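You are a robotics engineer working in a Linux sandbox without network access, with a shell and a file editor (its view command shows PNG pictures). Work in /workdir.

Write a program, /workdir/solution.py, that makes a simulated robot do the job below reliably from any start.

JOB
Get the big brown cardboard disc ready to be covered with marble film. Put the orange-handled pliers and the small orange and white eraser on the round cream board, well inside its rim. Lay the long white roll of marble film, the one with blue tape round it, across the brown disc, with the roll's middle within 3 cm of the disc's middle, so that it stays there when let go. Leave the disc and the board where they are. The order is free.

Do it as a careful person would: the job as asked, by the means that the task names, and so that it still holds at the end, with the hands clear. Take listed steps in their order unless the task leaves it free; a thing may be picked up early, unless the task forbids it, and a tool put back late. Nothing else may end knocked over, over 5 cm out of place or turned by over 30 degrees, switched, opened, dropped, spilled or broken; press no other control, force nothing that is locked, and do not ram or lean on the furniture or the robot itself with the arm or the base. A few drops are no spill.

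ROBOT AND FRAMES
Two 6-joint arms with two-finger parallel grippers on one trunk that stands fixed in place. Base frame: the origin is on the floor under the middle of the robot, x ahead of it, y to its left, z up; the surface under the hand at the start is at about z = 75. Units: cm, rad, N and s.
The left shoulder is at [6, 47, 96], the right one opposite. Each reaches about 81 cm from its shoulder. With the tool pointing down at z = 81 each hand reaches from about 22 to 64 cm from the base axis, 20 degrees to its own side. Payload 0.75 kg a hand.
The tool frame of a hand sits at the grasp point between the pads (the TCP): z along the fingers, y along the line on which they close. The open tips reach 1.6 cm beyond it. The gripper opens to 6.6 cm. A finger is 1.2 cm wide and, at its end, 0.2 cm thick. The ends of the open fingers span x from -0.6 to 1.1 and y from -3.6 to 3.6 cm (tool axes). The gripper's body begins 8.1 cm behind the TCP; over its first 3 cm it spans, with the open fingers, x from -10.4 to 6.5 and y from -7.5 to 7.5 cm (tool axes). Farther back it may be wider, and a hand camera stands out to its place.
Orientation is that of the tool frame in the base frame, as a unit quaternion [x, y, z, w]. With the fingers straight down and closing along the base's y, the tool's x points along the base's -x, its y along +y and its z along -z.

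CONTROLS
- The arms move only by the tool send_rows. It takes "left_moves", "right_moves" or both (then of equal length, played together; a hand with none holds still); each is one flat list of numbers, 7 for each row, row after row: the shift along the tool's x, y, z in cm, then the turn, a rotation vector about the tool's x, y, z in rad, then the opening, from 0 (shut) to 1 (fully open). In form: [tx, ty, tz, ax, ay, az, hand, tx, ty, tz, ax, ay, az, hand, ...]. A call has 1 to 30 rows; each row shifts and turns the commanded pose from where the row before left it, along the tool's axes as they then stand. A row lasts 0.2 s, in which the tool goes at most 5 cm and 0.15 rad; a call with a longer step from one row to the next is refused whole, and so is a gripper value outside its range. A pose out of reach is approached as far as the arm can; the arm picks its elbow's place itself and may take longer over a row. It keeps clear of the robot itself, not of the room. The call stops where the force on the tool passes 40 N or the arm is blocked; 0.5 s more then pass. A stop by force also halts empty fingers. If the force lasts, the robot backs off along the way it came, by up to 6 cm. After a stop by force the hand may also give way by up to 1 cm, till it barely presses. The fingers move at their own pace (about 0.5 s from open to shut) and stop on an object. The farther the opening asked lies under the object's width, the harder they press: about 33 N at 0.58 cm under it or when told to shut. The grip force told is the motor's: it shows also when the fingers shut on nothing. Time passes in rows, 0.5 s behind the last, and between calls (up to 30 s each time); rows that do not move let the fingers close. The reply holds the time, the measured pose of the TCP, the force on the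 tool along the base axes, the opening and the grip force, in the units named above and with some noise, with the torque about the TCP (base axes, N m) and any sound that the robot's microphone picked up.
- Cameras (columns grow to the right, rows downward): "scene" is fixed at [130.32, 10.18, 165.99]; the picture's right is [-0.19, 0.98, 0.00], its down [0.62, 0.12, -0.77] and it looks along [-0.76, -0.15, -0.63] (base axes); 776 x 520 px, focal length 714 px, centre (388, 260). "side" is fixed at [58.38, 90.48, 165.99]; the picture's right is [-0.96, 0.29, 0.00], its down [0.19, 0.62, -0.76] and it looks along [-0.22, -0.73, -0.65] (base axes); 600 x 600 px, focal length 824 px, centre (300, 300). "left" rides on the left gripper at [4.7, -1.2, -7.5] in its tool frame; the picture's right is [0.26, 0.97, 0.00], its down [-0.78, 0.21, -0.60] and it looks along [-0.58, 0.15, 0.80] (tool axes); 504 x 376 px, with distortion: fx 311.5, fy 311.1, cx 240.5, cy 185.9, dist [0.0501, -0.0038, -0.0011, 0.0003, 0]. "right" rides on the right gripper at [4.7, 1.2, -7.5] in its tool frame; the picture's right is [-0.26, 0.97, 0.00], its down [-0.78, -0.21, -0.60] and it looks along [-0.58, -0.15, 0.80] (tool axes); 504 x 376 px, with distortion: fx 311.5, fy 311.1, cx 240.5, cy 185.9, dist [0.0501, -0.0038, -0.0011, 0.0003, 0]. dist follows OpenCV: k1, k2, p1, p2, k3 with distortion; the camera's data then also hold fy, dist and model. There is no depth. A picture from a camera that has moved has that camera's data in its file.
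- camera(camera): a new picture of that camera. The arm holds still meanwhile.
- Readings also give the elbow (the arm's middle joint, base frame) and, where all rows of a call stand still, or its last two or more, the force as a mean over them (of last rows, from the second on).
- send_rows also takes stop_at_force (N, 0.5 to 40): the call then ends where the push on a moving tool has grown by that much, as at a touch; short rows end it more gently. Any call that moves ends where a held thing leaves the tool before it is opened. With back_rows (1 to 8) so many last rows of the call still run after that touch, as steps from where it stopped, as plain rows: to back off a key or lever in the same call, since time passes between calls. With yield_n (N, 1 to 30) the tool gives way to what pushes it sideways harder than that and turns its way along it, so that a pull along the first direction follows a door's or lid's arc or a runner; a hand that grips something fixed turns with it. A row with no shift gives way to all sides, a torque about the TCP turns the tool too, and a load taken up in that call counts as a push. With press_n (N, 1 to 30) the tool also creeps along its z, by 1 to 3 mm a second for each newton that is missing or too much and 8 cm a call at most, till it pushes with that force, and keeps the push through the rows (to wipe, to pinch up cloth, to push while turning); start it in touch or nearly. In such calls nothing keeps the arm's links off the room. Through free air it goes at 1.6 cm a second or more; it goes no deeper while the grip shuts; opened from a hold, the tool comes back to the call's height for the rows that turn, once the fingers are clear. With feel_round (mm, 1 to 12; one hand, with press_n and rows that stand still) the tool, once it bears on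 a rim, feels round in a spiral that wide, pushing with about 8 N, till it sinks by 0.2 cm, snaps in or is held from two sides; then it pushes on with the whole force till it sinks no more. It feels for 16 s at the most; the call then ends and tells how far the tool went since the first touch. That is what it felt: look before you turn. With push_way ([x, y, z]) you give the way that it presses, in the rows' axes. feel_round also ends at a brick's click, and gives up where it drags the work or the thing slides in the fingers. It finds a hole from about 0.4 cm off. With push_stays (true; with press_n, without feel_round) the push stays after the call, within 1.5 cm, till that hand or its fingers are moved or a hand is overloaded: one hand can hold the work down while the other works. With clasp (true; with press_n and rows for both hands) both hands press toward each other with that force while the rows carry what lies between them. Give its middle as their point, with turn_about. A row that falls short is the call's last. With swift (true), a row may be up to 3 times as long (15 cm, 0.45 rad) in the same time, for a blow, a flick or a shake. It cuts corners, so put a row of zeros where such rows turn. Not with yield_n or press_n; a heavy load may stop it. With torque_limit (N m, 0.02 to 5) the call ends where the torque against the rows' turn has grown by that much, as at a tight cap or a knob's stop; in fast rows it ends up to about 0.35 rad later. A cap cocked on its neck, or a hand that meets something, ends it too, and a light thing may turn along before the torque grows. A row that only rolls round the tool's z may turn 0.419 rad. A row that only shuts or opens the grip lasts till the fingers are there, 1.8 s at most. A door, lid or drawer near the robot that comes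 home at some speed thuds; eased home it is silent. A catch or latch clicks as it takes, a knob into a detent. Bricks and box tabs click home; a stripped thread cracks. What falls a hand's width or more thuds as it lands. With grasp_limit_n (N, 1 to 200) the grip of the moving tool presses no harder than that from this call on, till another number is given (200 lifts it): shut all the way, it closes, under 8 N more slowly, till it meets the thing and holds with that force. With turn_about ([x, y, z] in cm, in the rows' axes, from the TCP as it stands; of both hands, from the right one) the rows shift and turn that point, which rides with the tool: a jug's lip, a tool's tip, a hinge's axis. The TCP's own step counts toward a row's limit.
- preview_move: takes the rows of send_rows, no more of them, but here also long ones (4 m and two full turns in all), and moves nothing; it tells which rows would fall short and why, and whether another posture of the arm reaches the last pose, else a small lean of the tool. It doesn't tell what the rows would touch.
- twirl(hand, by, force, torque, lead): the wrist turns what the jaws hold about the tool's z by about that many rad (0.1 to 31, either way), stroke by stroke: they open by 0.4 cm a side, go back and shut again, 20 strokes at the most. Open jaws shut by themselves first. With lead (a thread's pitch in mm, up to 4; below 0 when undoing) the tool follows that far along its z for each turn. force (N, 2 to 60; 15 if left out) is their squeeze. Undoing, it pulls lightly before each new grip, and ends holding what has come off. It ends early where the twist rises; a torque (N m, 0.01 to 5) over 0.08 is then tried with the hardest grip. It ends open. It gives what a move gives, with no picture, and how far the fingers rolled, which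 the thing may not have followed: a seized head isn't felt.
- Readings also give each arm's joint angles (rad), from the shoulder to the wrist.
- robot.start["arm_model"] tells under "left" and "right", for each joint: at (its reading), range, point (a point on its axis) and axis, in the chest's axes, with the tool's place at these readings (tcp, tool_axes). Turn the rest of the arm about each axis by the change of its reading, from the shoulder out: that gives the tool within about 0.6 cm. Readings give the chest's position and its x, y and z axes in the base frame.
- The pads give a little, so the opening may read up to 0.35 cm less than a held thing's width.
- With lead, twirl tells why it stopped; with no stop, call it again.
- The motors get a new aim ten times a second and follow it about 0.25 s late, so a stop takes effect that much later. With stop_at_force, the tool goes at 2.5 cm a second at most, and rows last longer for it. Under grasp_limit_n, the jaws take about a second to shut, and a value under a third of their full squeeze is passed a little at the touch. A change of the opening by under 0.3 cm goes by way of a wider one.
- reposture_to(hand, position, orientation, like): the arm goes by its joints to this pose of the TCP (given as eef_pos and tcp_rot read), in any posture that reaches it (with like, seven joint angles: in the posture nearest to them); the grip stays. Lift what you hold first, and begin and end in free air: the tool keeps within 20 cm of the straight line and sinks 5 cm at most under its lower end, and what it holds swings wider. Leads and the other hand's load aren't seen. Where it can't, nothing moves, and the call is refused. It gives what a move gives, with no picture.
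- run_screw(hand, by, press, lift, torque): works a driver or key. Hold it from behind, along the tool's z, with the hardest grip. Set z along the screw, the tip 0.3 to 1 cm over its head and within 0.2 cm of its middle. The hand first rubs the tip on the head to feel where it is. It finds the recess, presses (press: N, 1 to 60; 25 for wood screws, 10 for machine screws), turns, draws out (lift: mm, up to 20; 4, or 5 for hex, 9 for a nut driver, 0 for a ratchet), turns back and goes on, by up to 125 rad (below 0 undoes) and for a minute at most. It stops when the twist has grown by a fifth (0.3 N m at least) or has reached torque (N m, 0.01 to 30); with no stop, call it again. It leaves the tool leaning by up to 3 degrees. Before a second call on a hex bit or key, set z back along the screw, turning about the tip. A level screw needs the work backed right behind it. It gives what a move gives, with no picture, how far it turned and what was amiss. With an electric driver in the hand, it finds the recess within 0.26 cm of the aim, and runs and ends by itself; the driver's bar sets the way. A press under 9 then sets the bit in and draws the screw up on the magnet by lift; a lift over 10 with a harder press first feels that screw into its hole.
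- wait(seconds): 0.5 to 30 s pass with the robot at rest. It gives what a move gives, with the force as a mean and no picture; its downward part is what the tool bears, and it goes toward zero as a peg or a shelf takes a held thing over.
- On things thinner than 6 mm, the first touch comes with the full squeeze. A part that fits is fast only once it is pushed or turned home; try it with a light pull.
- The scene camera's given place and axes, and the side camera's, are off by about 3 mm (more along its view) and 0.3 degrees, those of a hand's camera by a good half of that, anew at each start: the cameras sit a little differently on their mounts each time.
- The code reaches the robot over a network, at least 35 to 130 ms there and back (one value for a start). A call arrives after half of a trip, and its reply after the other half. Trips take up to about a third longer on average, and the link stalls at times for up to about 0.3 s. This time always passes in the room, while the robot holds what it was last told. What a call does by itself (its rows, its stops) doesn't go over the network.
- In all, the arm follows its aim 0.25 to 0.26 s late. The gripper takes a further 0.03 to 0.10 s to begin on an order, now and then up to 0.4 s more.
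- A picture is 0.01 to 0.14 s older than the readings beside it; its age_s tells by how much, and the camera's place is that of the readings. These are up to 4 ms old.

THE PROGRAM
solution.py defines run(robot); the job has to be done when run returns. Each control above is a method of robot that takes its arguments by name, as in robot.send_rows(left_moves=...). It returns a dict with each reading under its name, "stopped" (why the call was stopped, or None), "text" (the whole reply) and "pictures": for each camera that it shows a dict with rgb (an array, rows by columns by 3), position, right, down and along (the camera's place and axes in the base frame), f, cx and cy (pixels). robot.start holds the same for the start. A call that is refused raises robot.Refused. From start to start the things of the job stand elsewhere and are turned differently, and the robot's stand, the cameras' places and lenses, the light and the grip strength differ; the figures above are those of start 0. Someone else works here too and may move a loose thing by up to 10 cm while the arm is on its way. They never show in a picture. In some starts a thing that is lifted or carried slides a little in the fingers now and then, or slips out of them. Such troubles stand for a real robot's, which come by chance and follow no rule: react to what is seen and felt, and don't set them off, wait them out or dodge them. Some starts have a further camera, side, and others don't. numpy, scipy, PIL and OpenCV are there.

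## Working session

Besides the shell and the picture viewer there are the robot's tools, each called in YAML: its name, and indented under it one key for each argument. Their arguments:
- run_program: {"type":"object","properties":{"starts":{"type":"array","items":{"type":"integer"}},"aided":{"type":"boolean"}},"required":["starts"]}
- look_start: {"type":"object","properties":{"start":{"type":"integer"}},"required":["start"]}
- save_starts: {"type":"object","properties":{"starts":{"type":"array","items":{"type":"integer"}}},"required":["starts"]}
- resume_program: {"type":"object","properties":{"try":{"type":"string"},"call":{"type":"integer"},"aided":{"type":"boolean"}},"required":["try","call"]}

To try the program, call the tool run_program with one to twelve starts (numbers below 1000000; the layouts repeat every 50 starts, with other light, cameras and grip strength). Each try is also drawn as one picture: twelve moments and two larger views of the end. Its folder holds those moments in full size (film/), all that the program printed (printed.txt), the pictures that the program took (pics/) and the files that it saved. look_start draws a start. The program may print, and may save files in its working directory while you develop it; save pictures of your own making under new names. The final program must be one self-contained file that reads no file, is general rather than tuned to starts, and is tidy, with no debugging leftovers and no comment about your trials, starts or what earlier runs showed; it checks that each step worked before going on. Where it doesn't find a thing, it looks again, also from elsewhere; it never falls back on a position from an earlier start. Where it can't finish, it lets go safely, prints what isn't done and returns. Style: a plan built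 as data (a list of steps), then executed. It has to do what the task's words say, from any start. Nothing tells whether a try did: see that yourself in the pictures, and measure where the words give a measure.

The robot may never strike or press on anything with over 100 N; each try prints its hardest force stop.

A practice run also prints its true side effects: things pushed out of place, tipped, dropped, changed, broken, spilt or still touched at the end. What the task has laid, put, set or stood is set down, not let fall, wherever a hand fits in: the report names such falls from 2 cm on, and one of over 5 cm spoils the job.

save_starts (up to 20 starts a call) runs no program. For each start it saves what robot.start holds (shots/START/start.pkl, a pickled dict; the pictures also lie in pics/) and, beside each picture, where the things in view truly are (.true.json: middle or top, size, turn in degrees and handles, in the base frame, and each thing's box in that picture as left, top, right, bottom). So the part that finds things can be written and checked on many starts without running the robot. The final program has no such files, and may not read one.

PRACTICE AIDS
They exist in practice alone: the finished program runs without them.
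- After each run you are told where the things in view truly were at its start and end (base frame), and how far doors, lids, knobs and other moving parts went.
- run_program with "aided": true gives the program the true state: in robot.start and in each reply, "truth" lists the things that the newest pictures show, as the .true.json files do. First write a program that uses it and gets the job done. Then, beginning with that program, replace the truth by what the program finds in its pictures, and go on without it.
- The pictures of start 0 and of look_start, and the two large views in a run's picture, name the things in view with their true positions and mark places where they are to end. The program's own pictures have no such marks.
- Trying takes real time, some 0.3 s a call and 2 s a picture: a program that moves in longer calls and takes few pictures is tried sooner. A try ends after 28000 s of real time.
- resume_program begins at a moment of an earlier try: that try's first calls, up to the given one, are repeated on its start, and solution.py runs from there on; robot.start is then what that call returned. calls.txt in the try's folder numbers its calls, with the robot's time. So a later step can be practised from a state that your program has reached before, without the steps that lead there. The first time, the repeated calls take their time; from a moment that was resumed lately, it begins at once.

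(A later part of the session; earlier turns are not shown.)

run_program:
  starts: [7,10,13,27,29,12,19,72]

```text
start 7: the program ran to its end; ended at 340 s after 269 calls; force stops 0; side effects: none; picture: runs/011_start7/film.png
truly, at the start (base frame, cm): eraser middle [35.3, -10.5, 75.9], turned -90.0 degrees; cream board top [32.9, 18.7, 75.3], turned -179.0 degrees; pliers middle [30.1, -15.0, 76.0], turned -90.0 degrees; taped marble film roll middle [57.8, 3.6, 77.1], turned -90.0 degrees; brown cardboard disc top [31.0, -15.0, 75.3], turned -90.0 degrees; cream board disc middle [30.8, 18.8, 75.2], turned -179.0 degrees; pliers handle middle [32.5, -12.9, 76.0], turned to -0.0 degrees (shut 0.0, open 22.0); cardboard disc middle [31.0, -15.0, 75.2], turned -90.0 degrees; plain cardboard petal middle [45.4, 32.5, 75.1], turned -76.0 degrees; mirror piece middle [42.0, 40.9, 75.5], turned -1.0 degrees; mirror piece middle [44.9, 41.2, 75.5], turned 34.0 degrees; mirror piece middle [47.2, 40.9, 75.5], turned 29.0 degrees; mirror piece middle [42.3, 43.0, 75.5], turned -7.0 degrees; glue gun stand middle [49.3, -39.3, 76.6], turned to -0.0 degrees (shut 0.0, open 135.0); plain cardboard petal middle [59.4, 32.8, 75.1], turned -98.0 degrees; mirror piece middle [40.6, 45.0, 75.5], turned -44.0 degrees
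truly, at the end (base frame, cm): eraser middle [36.2, 17.4, 75.9], turned -91.0 degrees; cream board top [32.9, 18.7, 75.3], turned -179.0 degrees; pliers middle [28.1, 18.2, 76.0], turned -87.0 degrees; taped marble film roll middle [32.3, -14.0, 77.4], turned -105.0 degrees; brown cardboard disc top [31.3, -14.8, 75.3], turned -90.0 degrees; pliers handle middle [30.4, 20.3, 76.0], turned to 0.0 degrees (shut 0.0, open 22.0); cream board disc middle [30.8, 18.7, 75.2], turned -179.0 degrees; cardboard disc middle [31.3, -14.7, 75.2], turned -90.0 degrees
truly, parts that move: pliers handle turns from 0 (shut) to 22 (open) degrees: -0 at the start, -0 to -0 on the way, 0 at the end; glue gun stand turns from 0 (shut) to 135 (open) degrees: -0 at the start, -0 to -0 on the way, -0 at the end; glue gun trigger turns from 0 (shut) to 16 (open) degrees: -0 at the start, -0 to -0 on the way, -0 at the end
pliers onto the cream board: right hand, from (30.7, -14.6) at 91 deg to (34.5, 7.4) at 91 deg
pliers onto the cream board: left hand, from (34.6, 6.9) at 97 deg to (28.5, 18.8) at 90 deg
eraser onto the cream board: left hand, from (35.5, -8.6) at 85 deg to (35.8, 18.9) at 90 deg
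Looking again, because the left arm was stopped: stopped in row 14 (left hand): the held thing left the tool; the commanded pose is now the measured one.
eraser onto the cream board: left hand, from (35.7, 0.3) at 87 deg to (35.8, 18.8) at 90 deg
film roll onto the brown disc: right hand, from (57.4, 4.1) at 90 deg to (50.9, -4.1) at 90 deg
film roll onto the brown disc: right hand, from (51.5, -3.8) at 90 deg to (30.9, -14.1) at 76 deg
All steps are done.

start 10: the program ran to its end; ended at 331 s after 266 calls; force stops 0; side effects: none; picture: runs/011_start10/film.png
truly, at the start (base frame, cm): eraser middle [35.3, -15.5, 75.9], turned -90.0 degrees; cream board top [25.0, 13.8, 75.2], turned -83.0 degrees; pliers middle [30.1, -20.0, 76.0], turned -90.0 degrees; taped marble film roll middle [62.3, -7.9, 77.1], turned -90.0 degrees; brown cardboard disc top [31.0, -20.0, 75.3], turned -90.0 degrees; cream board disc middle [25.2, 11.7, 75.1], turned -83.0 degrees; pliers handle middle [32.5, -17.9, 76.0], turned to -0.0 degrees (shut 0.0, open 22.0); cardboard disc middle [31.0, -20.0, 75.2], turned -90.0 degrees; plain cardboard petal middle [45.4, 27.5, 75.1], turned -76.0 degrees; mirror piece middle [42.0, 35.9, 75.5], turned -1.0 degrees; mirror piece middle [44.9, 36.2, 75.5], turned 34.0 degrees; glue gun stand middle [49.3, -44.3, 76.6], turned to -0.0 degrees (shut 0.0, open 135.0); mirror piece middle [47.2, 35.9, 75.5], turned 29.0 degrees; mirror piece middle [42.3, 38.0, 75.5], turned -7.0 degrees; mirror piece middle [40.6, 40.0, 75.5], turned -44.0 degrees; mirror piece middle [44.2, 39.3, 75.5], turned 46.0 degrees
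truly, at the end (base frame, cm): eraser middle [23.8, 6.2, 75.7], turned -60.0 degrees; cream board top [25.1, 13.6, 75.2], turned -83.0 degrees; pliers middle [28.1, 12.3, 75.9], turned -57.0 degrees; taped marble film roll middle [31.0, -20.0, 77.4], turned -106.0 degrees; brown cardboard disc top [31.1, -19.8, 75.3], turned -90.0 degrees; cream board disc middle [25.3, 11.6, 75.1], turned -83.0 degrees; pliers handle middle [29.0, 15.3, 75.8], turned to 0.0 degrees (shut 0.0, open 22.0); cardboard disc middle [31.1, -19.8, 75.2], turned -90.0 degrees
truly, parts that move: pliers handle turns from 0 (shut) to 22 (open) degrees: -0 at the start, -0 to -0 on the way, 0 at the end; glue gun stand turns from 0 (shut) to 135 (open) degrees: -0 at the start, -0 to -0 on the way, -0 at the end; glue gun trigger turns from 0 (shut) to 16 (open) degrees: -0 at the start, -0 to -0 on the way, -0 at the end
pliers onto the cream board: right hand, from (31.4, -20.3) at 91 deg to (34.9, 3.7) at 91 deg
pliers onto the cream board: left hand, from (34.3, 4.5) at 89 deg to (28.9, 12.9) at 120 deg
Looking again, because a finger met something beside the pliers.
pliers onto the cream board: left hand, from (34.4, 4.3) at 90 deg to (28.9, 12.7) at 120 deg
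eraser onto the cream board: right hand, from (35.7, -14.5) at 90 deg to (24.8, 6.8) at 120 deg
film roll onto the brown disc: right hand, from (62.7, -8.0) at 90 deg to (51.6, -11.8) at 90 deg
film roll onto the brown disc: right hand, from (51.1, -11.7) at 91 deg to (31.6, -19.7) at 72 deg
All steps are done.

start 13: the program ran to its end; ended at 248 s after 185 calls; force stops 0; side effects: none; picture: runs/011_start13/film.png
truly, at the start (base frame, cm): eraser middle [35.3, -15.5, 75.9], turned -90.0 degrees; cream board top [32.8, 12.4, 75.3], turned 1.0 degrees; pliers middle [30.1, -20.0, 76.0], turned -90.0 degrees; taped marble film roll middle [59.4, -15.4, 77.1], turned -90.0 degrees; brown cardboard disc top [31.0, -20.0, 75.3], turned -90.0 degrees; cream board disc middle [34.9, 12.3, 75.2], turned 1.0 degrees; glue gun stand middle [49.3, -44.2, 76.6], turned to -0.0 degrees (shut 0.0, open 135.0); loaded glue stick middle [55.3, -53.7, 86.8], turned 124.0 degrees; glue gun middle [53.1, -50.4, 77.8], turned 124.0 degrees; pliers handle middle [32.5, -17.9, 76.0], turned to -0.0 degrees (shut 0.0, open 22.0); cardboard disc middle [31.0, -20.0, 75.2], turned -90.0 degrees; glue gun trigger middle [53.9, -51.6, 79.4], turned to -0.0 degrees (shut 0.0, open 16.0); plain cardboard petal middle [45.3, 27.5, 75.1], turned -76.0 degrees; mirror piece middle [42.0, 35.9, 75.5], turned -1.0 degrees; mirror piece middle [44.9, 36.2, 75.5], turned 34.0 degrees; mirror piece middle [47.2, 35.9, 75.5], turned 29.0 degrees
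truly, at the end (base frame, cm): eraser middle [37.7, 6.9, 75.8], turned -107.0 degrees; cream board top [32.8, 12.4, 75.3], turned 1.0 degrees; pliers middle [30.2, 11.0, 76.0], turned -90.0 degrees; taped marble film roll middle [31.0, -19.6, 77.4], turned -71.0 degrees; brown cardboard disc top [31.1, -19.8, 75.3], turned -90.0 degrees; cardboard disc middle [31.1, -19.7, 75.2], turned -90.0 degrees; pliers handle middle [32.6, 13.1, 76.0], turned to 0.0 degrees (shut 0.0, open 22.0); cream board disc middle [34.9, 12.4, 75.2], turned 1.0 degrees
truly, parts that move: glue gun stand turns from 0 (shut) to 135 (open) degrees: -0 at the start, -0 to -0 on the way, -0 at the end; pliers handle turns from 0 (shut) to 22 (open) degrees: -0 at the start, -0 to -0 on the way, 0 at the end; glue gun trigger turns from 0 (shut) to 16 (open) degrees: -0 at the start, -0 to -0 on the way, -0 at the end
pliers onto the cream board: right hand, from (30.8, -20.0) at 90 deg to (31.2, 11.6) at 90 deg
eraser onto the cream board: right hand, from (35.3, -13.9) at 93 deg to (37.7, 8.4) at 75 deg
film roll onto the brown disc: right hand, from (59.3, -14.9) at 90 deg to (53.1, -7.1) at 80 deg
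film roll onto the brown disc: right hand, from (54.0, -6.4) at 80 deg to (31.1, -19.1) at 108 deg
All steps are done.

start 27: the program ran to its end; ended at 425 s after 333 calls; force stops 0; side effects: none; picture: runs/011_start27/film.png
truly, at the start (base frame, cm): eraser middle [40.3, -10.5, 75.9], turned -90.0 degrees; cream board top [32.7, 19.4, 75.2], turned -100.0 degrees; pliers middle [35.1, -15.0, 76.0], turned -90.0 degrees; taped marble film roll middle [60.4, 4.6, 77.1], turned -90.0 degrees; brown cardboard disc top [36.0, -15.0, 75.3], turned -90.0 degrees; cream board disc middle [32.3, 17.3, 75.1], turned -100.0 degrees; plain cardboard petal middle [50.4, 32.5, 75.1], turned -76.0 degrees; pliers handle middle [37.5, -12.9, 76.0], turned to -0.0 degrees (shut 0.0, open 22.0); cardboard disc middle [36.0, -15.0, 75.2], turned -90.0 degrees; mirror piece middle [47.0, 40.9, 75.5], turned -1.0 degrees; mirror piece middle [49.9, 41.2, 75.5], turned 34.0 degrees; mirror piece middle [47.3, 43.0, 75.5], turned -7.0 degrees; mirror piece middle [52.2, 40.9, 75.5], turned 29.0 degrees; mirror piece middle [45.6, 45.0, 75.5], turned -44.0 degrees; mirror piece middle [49.2, 44.3, 75.5], turned 46.0 degrees; mirror piece middle [52.1, 43.0, 75.5], turned 82.0 degrees
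truly, at the end (base frame, cm): eraser middle [27.1, 13.4, 75.7], turned -105.0 degrees; cream board top [32.6, 19.5, 75.2], turned -100.0 degrees; pliers middle [32.8, 18.0, 75.9], turned -92.0 degrees; taped marble film roll middle [37.2, -14.5, 77.4], turned -101.0 degrees; brown cardboard disc top [35.9, -14.6, 75.3], turned -90.0 degrees; cream board disc middle [32.2, 17.4, 75.1], turned -100.0 degrees; pliers handle middle [35.3, 19.9, 75.8], turned to 0.0 degrees (shut 0.0, open 22.0); cardboard disc middle [35.9, -14.5, 75.2], turned -90.0 degrees
truly, parts that move: pliers handle turns from 0 (shut) to 22 (open) degrees: -0 at the start, -0 to -0 on the way, 0 at the end; glue gun stand turns from 0 (shut) to 135 (open) degrees: -0 at the start, -0 to -0 on the way, -0 at the end; glue gun switch slides from 0 (shut) to 9 (open) mm: -0 at the start, -0 to -0 on the way, -0 at the end; glue gun trigger turns from 0 (shut) to 16 (open) degrees: -0 at the start, -0 to -0 on the way, -0 at the end
pliers onto the cream board: right hand, from (36.3, -15.2) at 90 deg to (36.5, 4.8) at 90 deg
pliers onto the cream board: left hand, from (36.8, 3.7) at 89 deg to (34.5, 17.3) at 90 deg
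eraser onto the cream board: left hand, from (40.6, -9.6) at 90 deg to (27.2, 16.8) at 90 deg
Looking again, because a finger met something beside the eraser.
eraser onto the cream board: left hand, from (40.5, -9.3) at 91 deg to (27.2, 16.9) at 90 deg
Looking again, because the fingers missed the eraser.
eraser onto the cream board: left hand, from (40.5, -9.5) at 91 deg to (27.1, 16.8) at 90 deg
Looking again, because the fingers missed the eraser.
eraser onto the cream board: right hand, from (41.5, -9.6) at 90 deg to (27.4, 15.2) at 75 deg
film roll onto the brown disc: right hand, from (60.4, 4.3) at 90 deg to (56.2, -6.9) at 90 deg
film roll onto the brown disc: right hand, from (57.0, -6.2) at 89 deg to (36.2, -15.0) at 80 deg
All steps are done.

start 29: the program ran to its end; ended at 255 s after 184 calls; force stops 0; side effects: none; picture: runs/011_start29/film.png
truly, at the start (base frame, cm): eraser middle [35.3, -10.5, 75.9], turned -90.0 degrees; cream board top [28.1, 16.7, 75.2], turned 176.0 degrees; pliers middle [30.1, -15.0, 76.0], turned -90.0 degrees; taped marble film roll middle [50.5, 0.0, 77.1], turned -90.0 degrees; brown cardboard disc top [31.0, -15.0, 75.3], turned -90.0 degrees; pliers handle middle [32.5, -12.9, 76.0], turned to -0.0 degrees (shut 0.0, open 22.0); cardboard disc middle [31.0, -15.0, 75.2], turned -90.0 degrees; cream board disc middle [26.0, 16.9, 75.1], turned 176.0 degrees; plain cardboard petal middle [45.4, 32.5, 75.1], turned -76.0 degrees; glue gun stand middle [49.3, -39.3, 76.6], turned to -0.0 degrees (shut 0.0, open 135.0); mirror piece middle [42.0, 40.9, 75.5], turned -1.0 degrees; mirror piece middle [44.9, 41.2, 75.5], turned 34.0 degrees; mirror piece middle [47.2, 40.9, 75.5], turned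 29.0 degrees; mirror piece middle [42.3, 43.0, 75.5], turned -7.0 degrees; plain cardboard petal middle [59.4, 32.8, 75.1], turned -98.0 degrees; mirror piece middle [47.1, 43.0, 75.5], turned 82.0 degrees
truly, at the end (base frame, cm): eraser middle [24.1, 12.3, 75.7], turned -75.0 degrees; cream board top [28.1, 16.7, 75.2], turned 176.0 degrees; pliers middle [27.4, 18.2, 75.9], turned -59.0 degrees; taped marble film roll middle [31.4, -14.6, 77.4], turned -71.0 degrees; brown cardboard disc top [30.9, -15.1, 75.3], turned -90.0 degrees; cream board disc middle [26.0, 16.9, 75.1], turned 176.0 degrees; pliers handle middle [28.4, 21.2, 75.8], turned to 0.0 degrees (shut 0.0, open 22.0); cardboard disc middle [30.9, -15.0, 75.2], turned -90.0 degrees
truly, parts that move: pliers handle turns from 0 (shut) to 22 (open) degrees: -0 at the start, -0 to -0 on the way, 0 at the end; glue gun stand turns from 0 (shut) to 135 (open) degrees: -0 at the start, -0 to -0 on the way, -0 at the end; glue gun trigger turns from 0 (shut) to 16 (open) degrees: -0 at the start, -0 to -0 on the way, -0 at the end; glue gun switch slides from 0 (shut) to 9 (open) mm: -0 at the start, -0 to -0 on the way, -0 at the end
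pliers onto the cream board: right hand, from (30.9, -14.2) at 90 deg to (34.3, 9.8) at 90 deg
pliers onto the cream board: left hand, from (34.3, 10.0) at 89 deg to (28.5, 20.1) at 120 deg
eraser onto the cream board: right hand, from (35.2, -8.6) at 88 deg to (23.5, 14.6) at 105 deg
film roll onto the brown disc: right hand, from (50.7, 1.5) at 90 deg to (31.1, -14.2) at 108 deg
All steps are done.

start 12: the program ran to its end; ended at 240 s after 185 calls; force stops 0; side effects: none; picture: runs/011_start12/film.png
truly, at the start (base frame, cm): eraser middle [35.3, -10.5, 75.9], turned -90.0 degrees; cream board top [24.1, 13.1, 75.2], turned 91.0 degrees; pliers middle [30.1, -15.0, 76.0], turned -90.0 degrees; taped marble film roll middle [51.0, -10.3, 77.1], turned -90.0 degrees; brown cardboard disc top [31.0, -15.0, 75.3], turned -90.0 degrees; pliers handle middle [32.5, -12.9, 76.0], turned to -0.0 degrees (shut 0.0, open 22.0); cardboard disc middle [31.0, -15.0, 75.2], turned -90.0 degrees; cream board disc middle [24.2, 15.2, 75.1], turned 91.0 degrees; glue gun stand middle [49.3, -39.3, 76.6], turned to -0.0 degrees (shut 0.0, open 135.0); plain cardboard petal middle [45.4, 32.5, 75.1], turned -76.0 degrees; glue gun middle [53.1, -45.4, 77.8], turned 124.0 degrees; loaded glue stick middle [55.3, -48.7, 86.8], turned 124.0 degrees; glue gun trigger middle [53.9, -46.6, 79.4], turned to -0.0 degrees (shut 0.0, open 16.0); mirror piece middle [42.0, 40.9, 75.5], turned -1.0 degrees; mirror piece middle [44.9, 41.2, 75.5], turned 34.0 degrees; mirror piece middle [47.2, 40.9, 75.5], turned 29.0 degrees
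truly, at the end (base frame, cm): eraser middle [23.7, 8.6, 75.7], turned -73.0 degrees; cream board top [24.2, 13.1, 75.2], turned 91.0 degrees; pliers middle [26.7, 16.5, 75.9], turned -60.0 degrees; taped marble film roll middle [31.2, -14.5, 77.4], turned -108.0 degrees; brown cardboard disc top [31.0, -14.9, 75.3], turned -90.0 degrees; cream board disc middle [24.2, 15.2, 75.1], turned 91.0 degrees; pliers handle middle [27.8, 19.5, 75.8], turned to 0.0 degrees (shut 0.0, open 22.0); cardboard disc middle [31.0, -14.9, 75.2], turned -90.0 degrees
truly, parts that move: pliers handle turns from 0 (shut) to 22 (open) degrees: -0 at the start, -0 to -0 on the way, 0 at the end; glue gun stand turns from 0 (shut) to 135 (open) degrees: -0 at the start, -0 to -0 on the way, -0 at the end; glue gun trigger turns from 0 (shut) to 16 (open) degrees: -0 at the start, -0 to -0 on the way, -0 at the end
pliers onto the cream board: right hand, from (30.5, -14.9) at 90 deg to (33.6, 9.1) at 90 deg
pliers onto the cream board: left hand, from (33.9, 9.2) at 91 deg to (27.6, 16.9) at 120 deg
eraser onto the cream board: right hand, from (35.0, -8.8) at 91 deg to (23.6, 10.4) at 105 deg
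film roll onto the brown disc: right hand, from (50.7, -9.8) at 90 deg to (30.7, -14.2) at 72 deg
All steps are done.

start 19: the program ran to its end; ended at 319 s after 235 calls; force stops 0; side effects: none; picture: runs/011_start19/film.png
truly, at the start (base frame, cm): eraser middle [45.3, -10.5, 75.9], turned -90.0 degrees; cream board top [34.4, 18.2, 75.2], turned -10.0 degrees; pliers middle [40.1, -15.0, 76.0], turned -90.0 degrees; taped marble film roll middle [60.2, -9.9, 77.1], turned -90.0 degrees; brown cardboard disc top [41.0, -15.0, 75.3], turned -90.0 degrees; cream board disc middle [36.5, 17.7, 75.1], turned -10.0 degrees; pliers handle middle [42.5, -12.9, 76.0], turned to -0.0 degrees (shut 0.0, open 22.0); cardboard disc middle [41.0, -15.0, 75.2], turned -90.0 degrees; plain cardboard petal middle [55.3, 32.5, 75.1], turned -76.0 degrees
truly, at the end (base frame, cm): eraser middle [39.8, 16.8, 75.7], turned -122.0 degrees; cream board top [34.4, 18.1, 75.2], turned -10.0 degrees; pliers middle [32.6, 17.9, 75.9], turned -92.0 degrees; taped marble film roll middle [41.0, -14.6, 77.4], turned -91.0 degrees; brown cardboard disc top [41.0, -14.8, 75.3], turned -90.0 degrees; pliers handle middle [35.1, 19.8, 75.8], turned to 0.0 degrees (shut 0.0, open 22.0); cream board disc middle [36.5, 17.7, 75.1], turned -10.0 degrees; cardboard disc middle [41.0, -14.8, 75.2], turned -90.0 degrees
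truly, parts that move: pliers handle turns from 0 (shut) to 22 (open) degrees: -0 at the start, -0 to -0 on the way, 0 at the end; glue gun stand turns from 0 (shut) to 135 (open) degrees: -0 at the start, -0 to -0 on the way, -0 at the end; glue gun trigger turns from 0 (shut) to 16 (open) degrees: -0 at the start, -0 to -0 on the way, -0 at the end; glue gun switch slides from 0 (shut) to 9 (open) mm: -0 at the start, -0 to -0 on the way, -0 at the end
pliers onto the cream board: right hand, from (41.4, -14.8) at 90 deg to (36.8, 1.2) at 90 deg
pliers onto the cream board: left hand, from (36.8, 0.8) at 91 deg to (34.0, 18.3) at 90 deg
eraser onto the cream board: right hand, from (45.7, -9.0) at 91 deg to (38.9, 7.0) at 51 deg
eraser onto the cream board: left hand, from (38.3, 6.9) at 48 deg to (41.3, 18.4) at 60 deg
film roll onto the brown disc: right hand, from (60.7, -9.5) at 90 deg to (41.4, -14.2) at 88 deg
All steps are done.

start 72: the program ran to its end; ended at 306 s after 237 calls; force stops 0; side effects: none; picture: runs/011_start72/film.png
truly, at the start (base frame, cm): eraser middle [35.2, -14.7, 75.9], turned -135.0 degrees; cream board top [50.7, 12.0, 75.2], turned 138.0 degrees; pliers middle [28.4, -14.2, 76.0], turned -135.0 degrees; taped marble film roll middle [61.7, -26.0, 77.1], turned -135.0 degrees; brown cardboard disc top [29.0, -14.8, 75.3], turned -135.0 degrees; cream board disc middle [49.2, 13.4, 75.1], turned 138.0 degrees; pliers handle middle [31.5, -14.5, 76.0], turned to -0.0 degrees (shut 0.0, open 22.0); cardboard disc middle [29.0, -14.8, 75.2], turned -135.0 degrees; glue gun stand middle [24.8, -44.9, 76.6], turned to -0.0 degrees (shut 0.0, open 135.0); loaded glue stick middle [22.4, -55.9, 86.8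], turned 79.0 degrees; glue gun middle [23.1, -51.9, 77.8], turned 79.0 degrees; glue gun trigger middle [22.8, -53.4, 79.4], turned to -0.0 degrees (shut 0.0, open 16.0); plain cardboard petal middle [72.7, 8.6, 75.1], turned -121.0 degrees
truly, at the end (base frame, cm): eraser middle [44.6, 13.2, 75.7], turned -107.0 degrees; cream board top [50.7, 12.0, 75.2], turned 137.0 degrees; pliers middle [50.7, 13.6, 75.9], turned -104.0 degrees; taped marble film roll middle [29.5, -15.1, 77.4], turned -105.0 degrees; brown cardboard disc top [29.0, -14.7, 75.3], turned -135.0 degrees; cardboard disc middle [29.1, -14.7, 75.2], turned -135.0 degrees; glue gun stand middle [24.8, -44.9, 76.6], turned to -0.0 degrees (shut 0.0, open 135.0); loaded glue stick middle [22.4, -55.9, 86.8], turned 79.0 degrees; glue gun middle [23.1, -51.9, 77.8], turned 79.0 degrees; glue gun trigger middle [22.8, -53.4, 79.4], turned to -0.0 degrees (shut 0.0, open 16.0)
truly, parts that move: pliers handle turns from 0 (shut) to 22 (open) degrees: -0 at the start, -0 to -0 on the way, 0 at the end; glue gun stand turns from 0 (shut) to 135 (open) degrees: -0 at the start, -0 to -0 on the way, -0 at the end; glue gun trigger turns from 0 (shut) to 16 (open) degrees: -0 at the start, -0 to -0 on the way, -0 at the end
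pliers onto the cream board: right hand, from (29.4, -14.7) at 45 deg to (43.4, 1.3) at 65 deg
pliers onto the cream board: left hand, from (44.1, 1.8) at 65 deg to (51.7, 13.8) at 75 deg
eraser onto the cream board: right hand, from (36.7, -13.6) at 48 deg to (42.7, 6.4) at 68 deg
eraser onto the cream board: left hand, from (42.6, 6.6) at 69 deg to (45.4, 15.2) at 75 deg
film roll onto the brown disc: right hand, from (62.5, -25.6) at 45 deg to (30.1, -14.3) at 76 deg
All steps are done.
```

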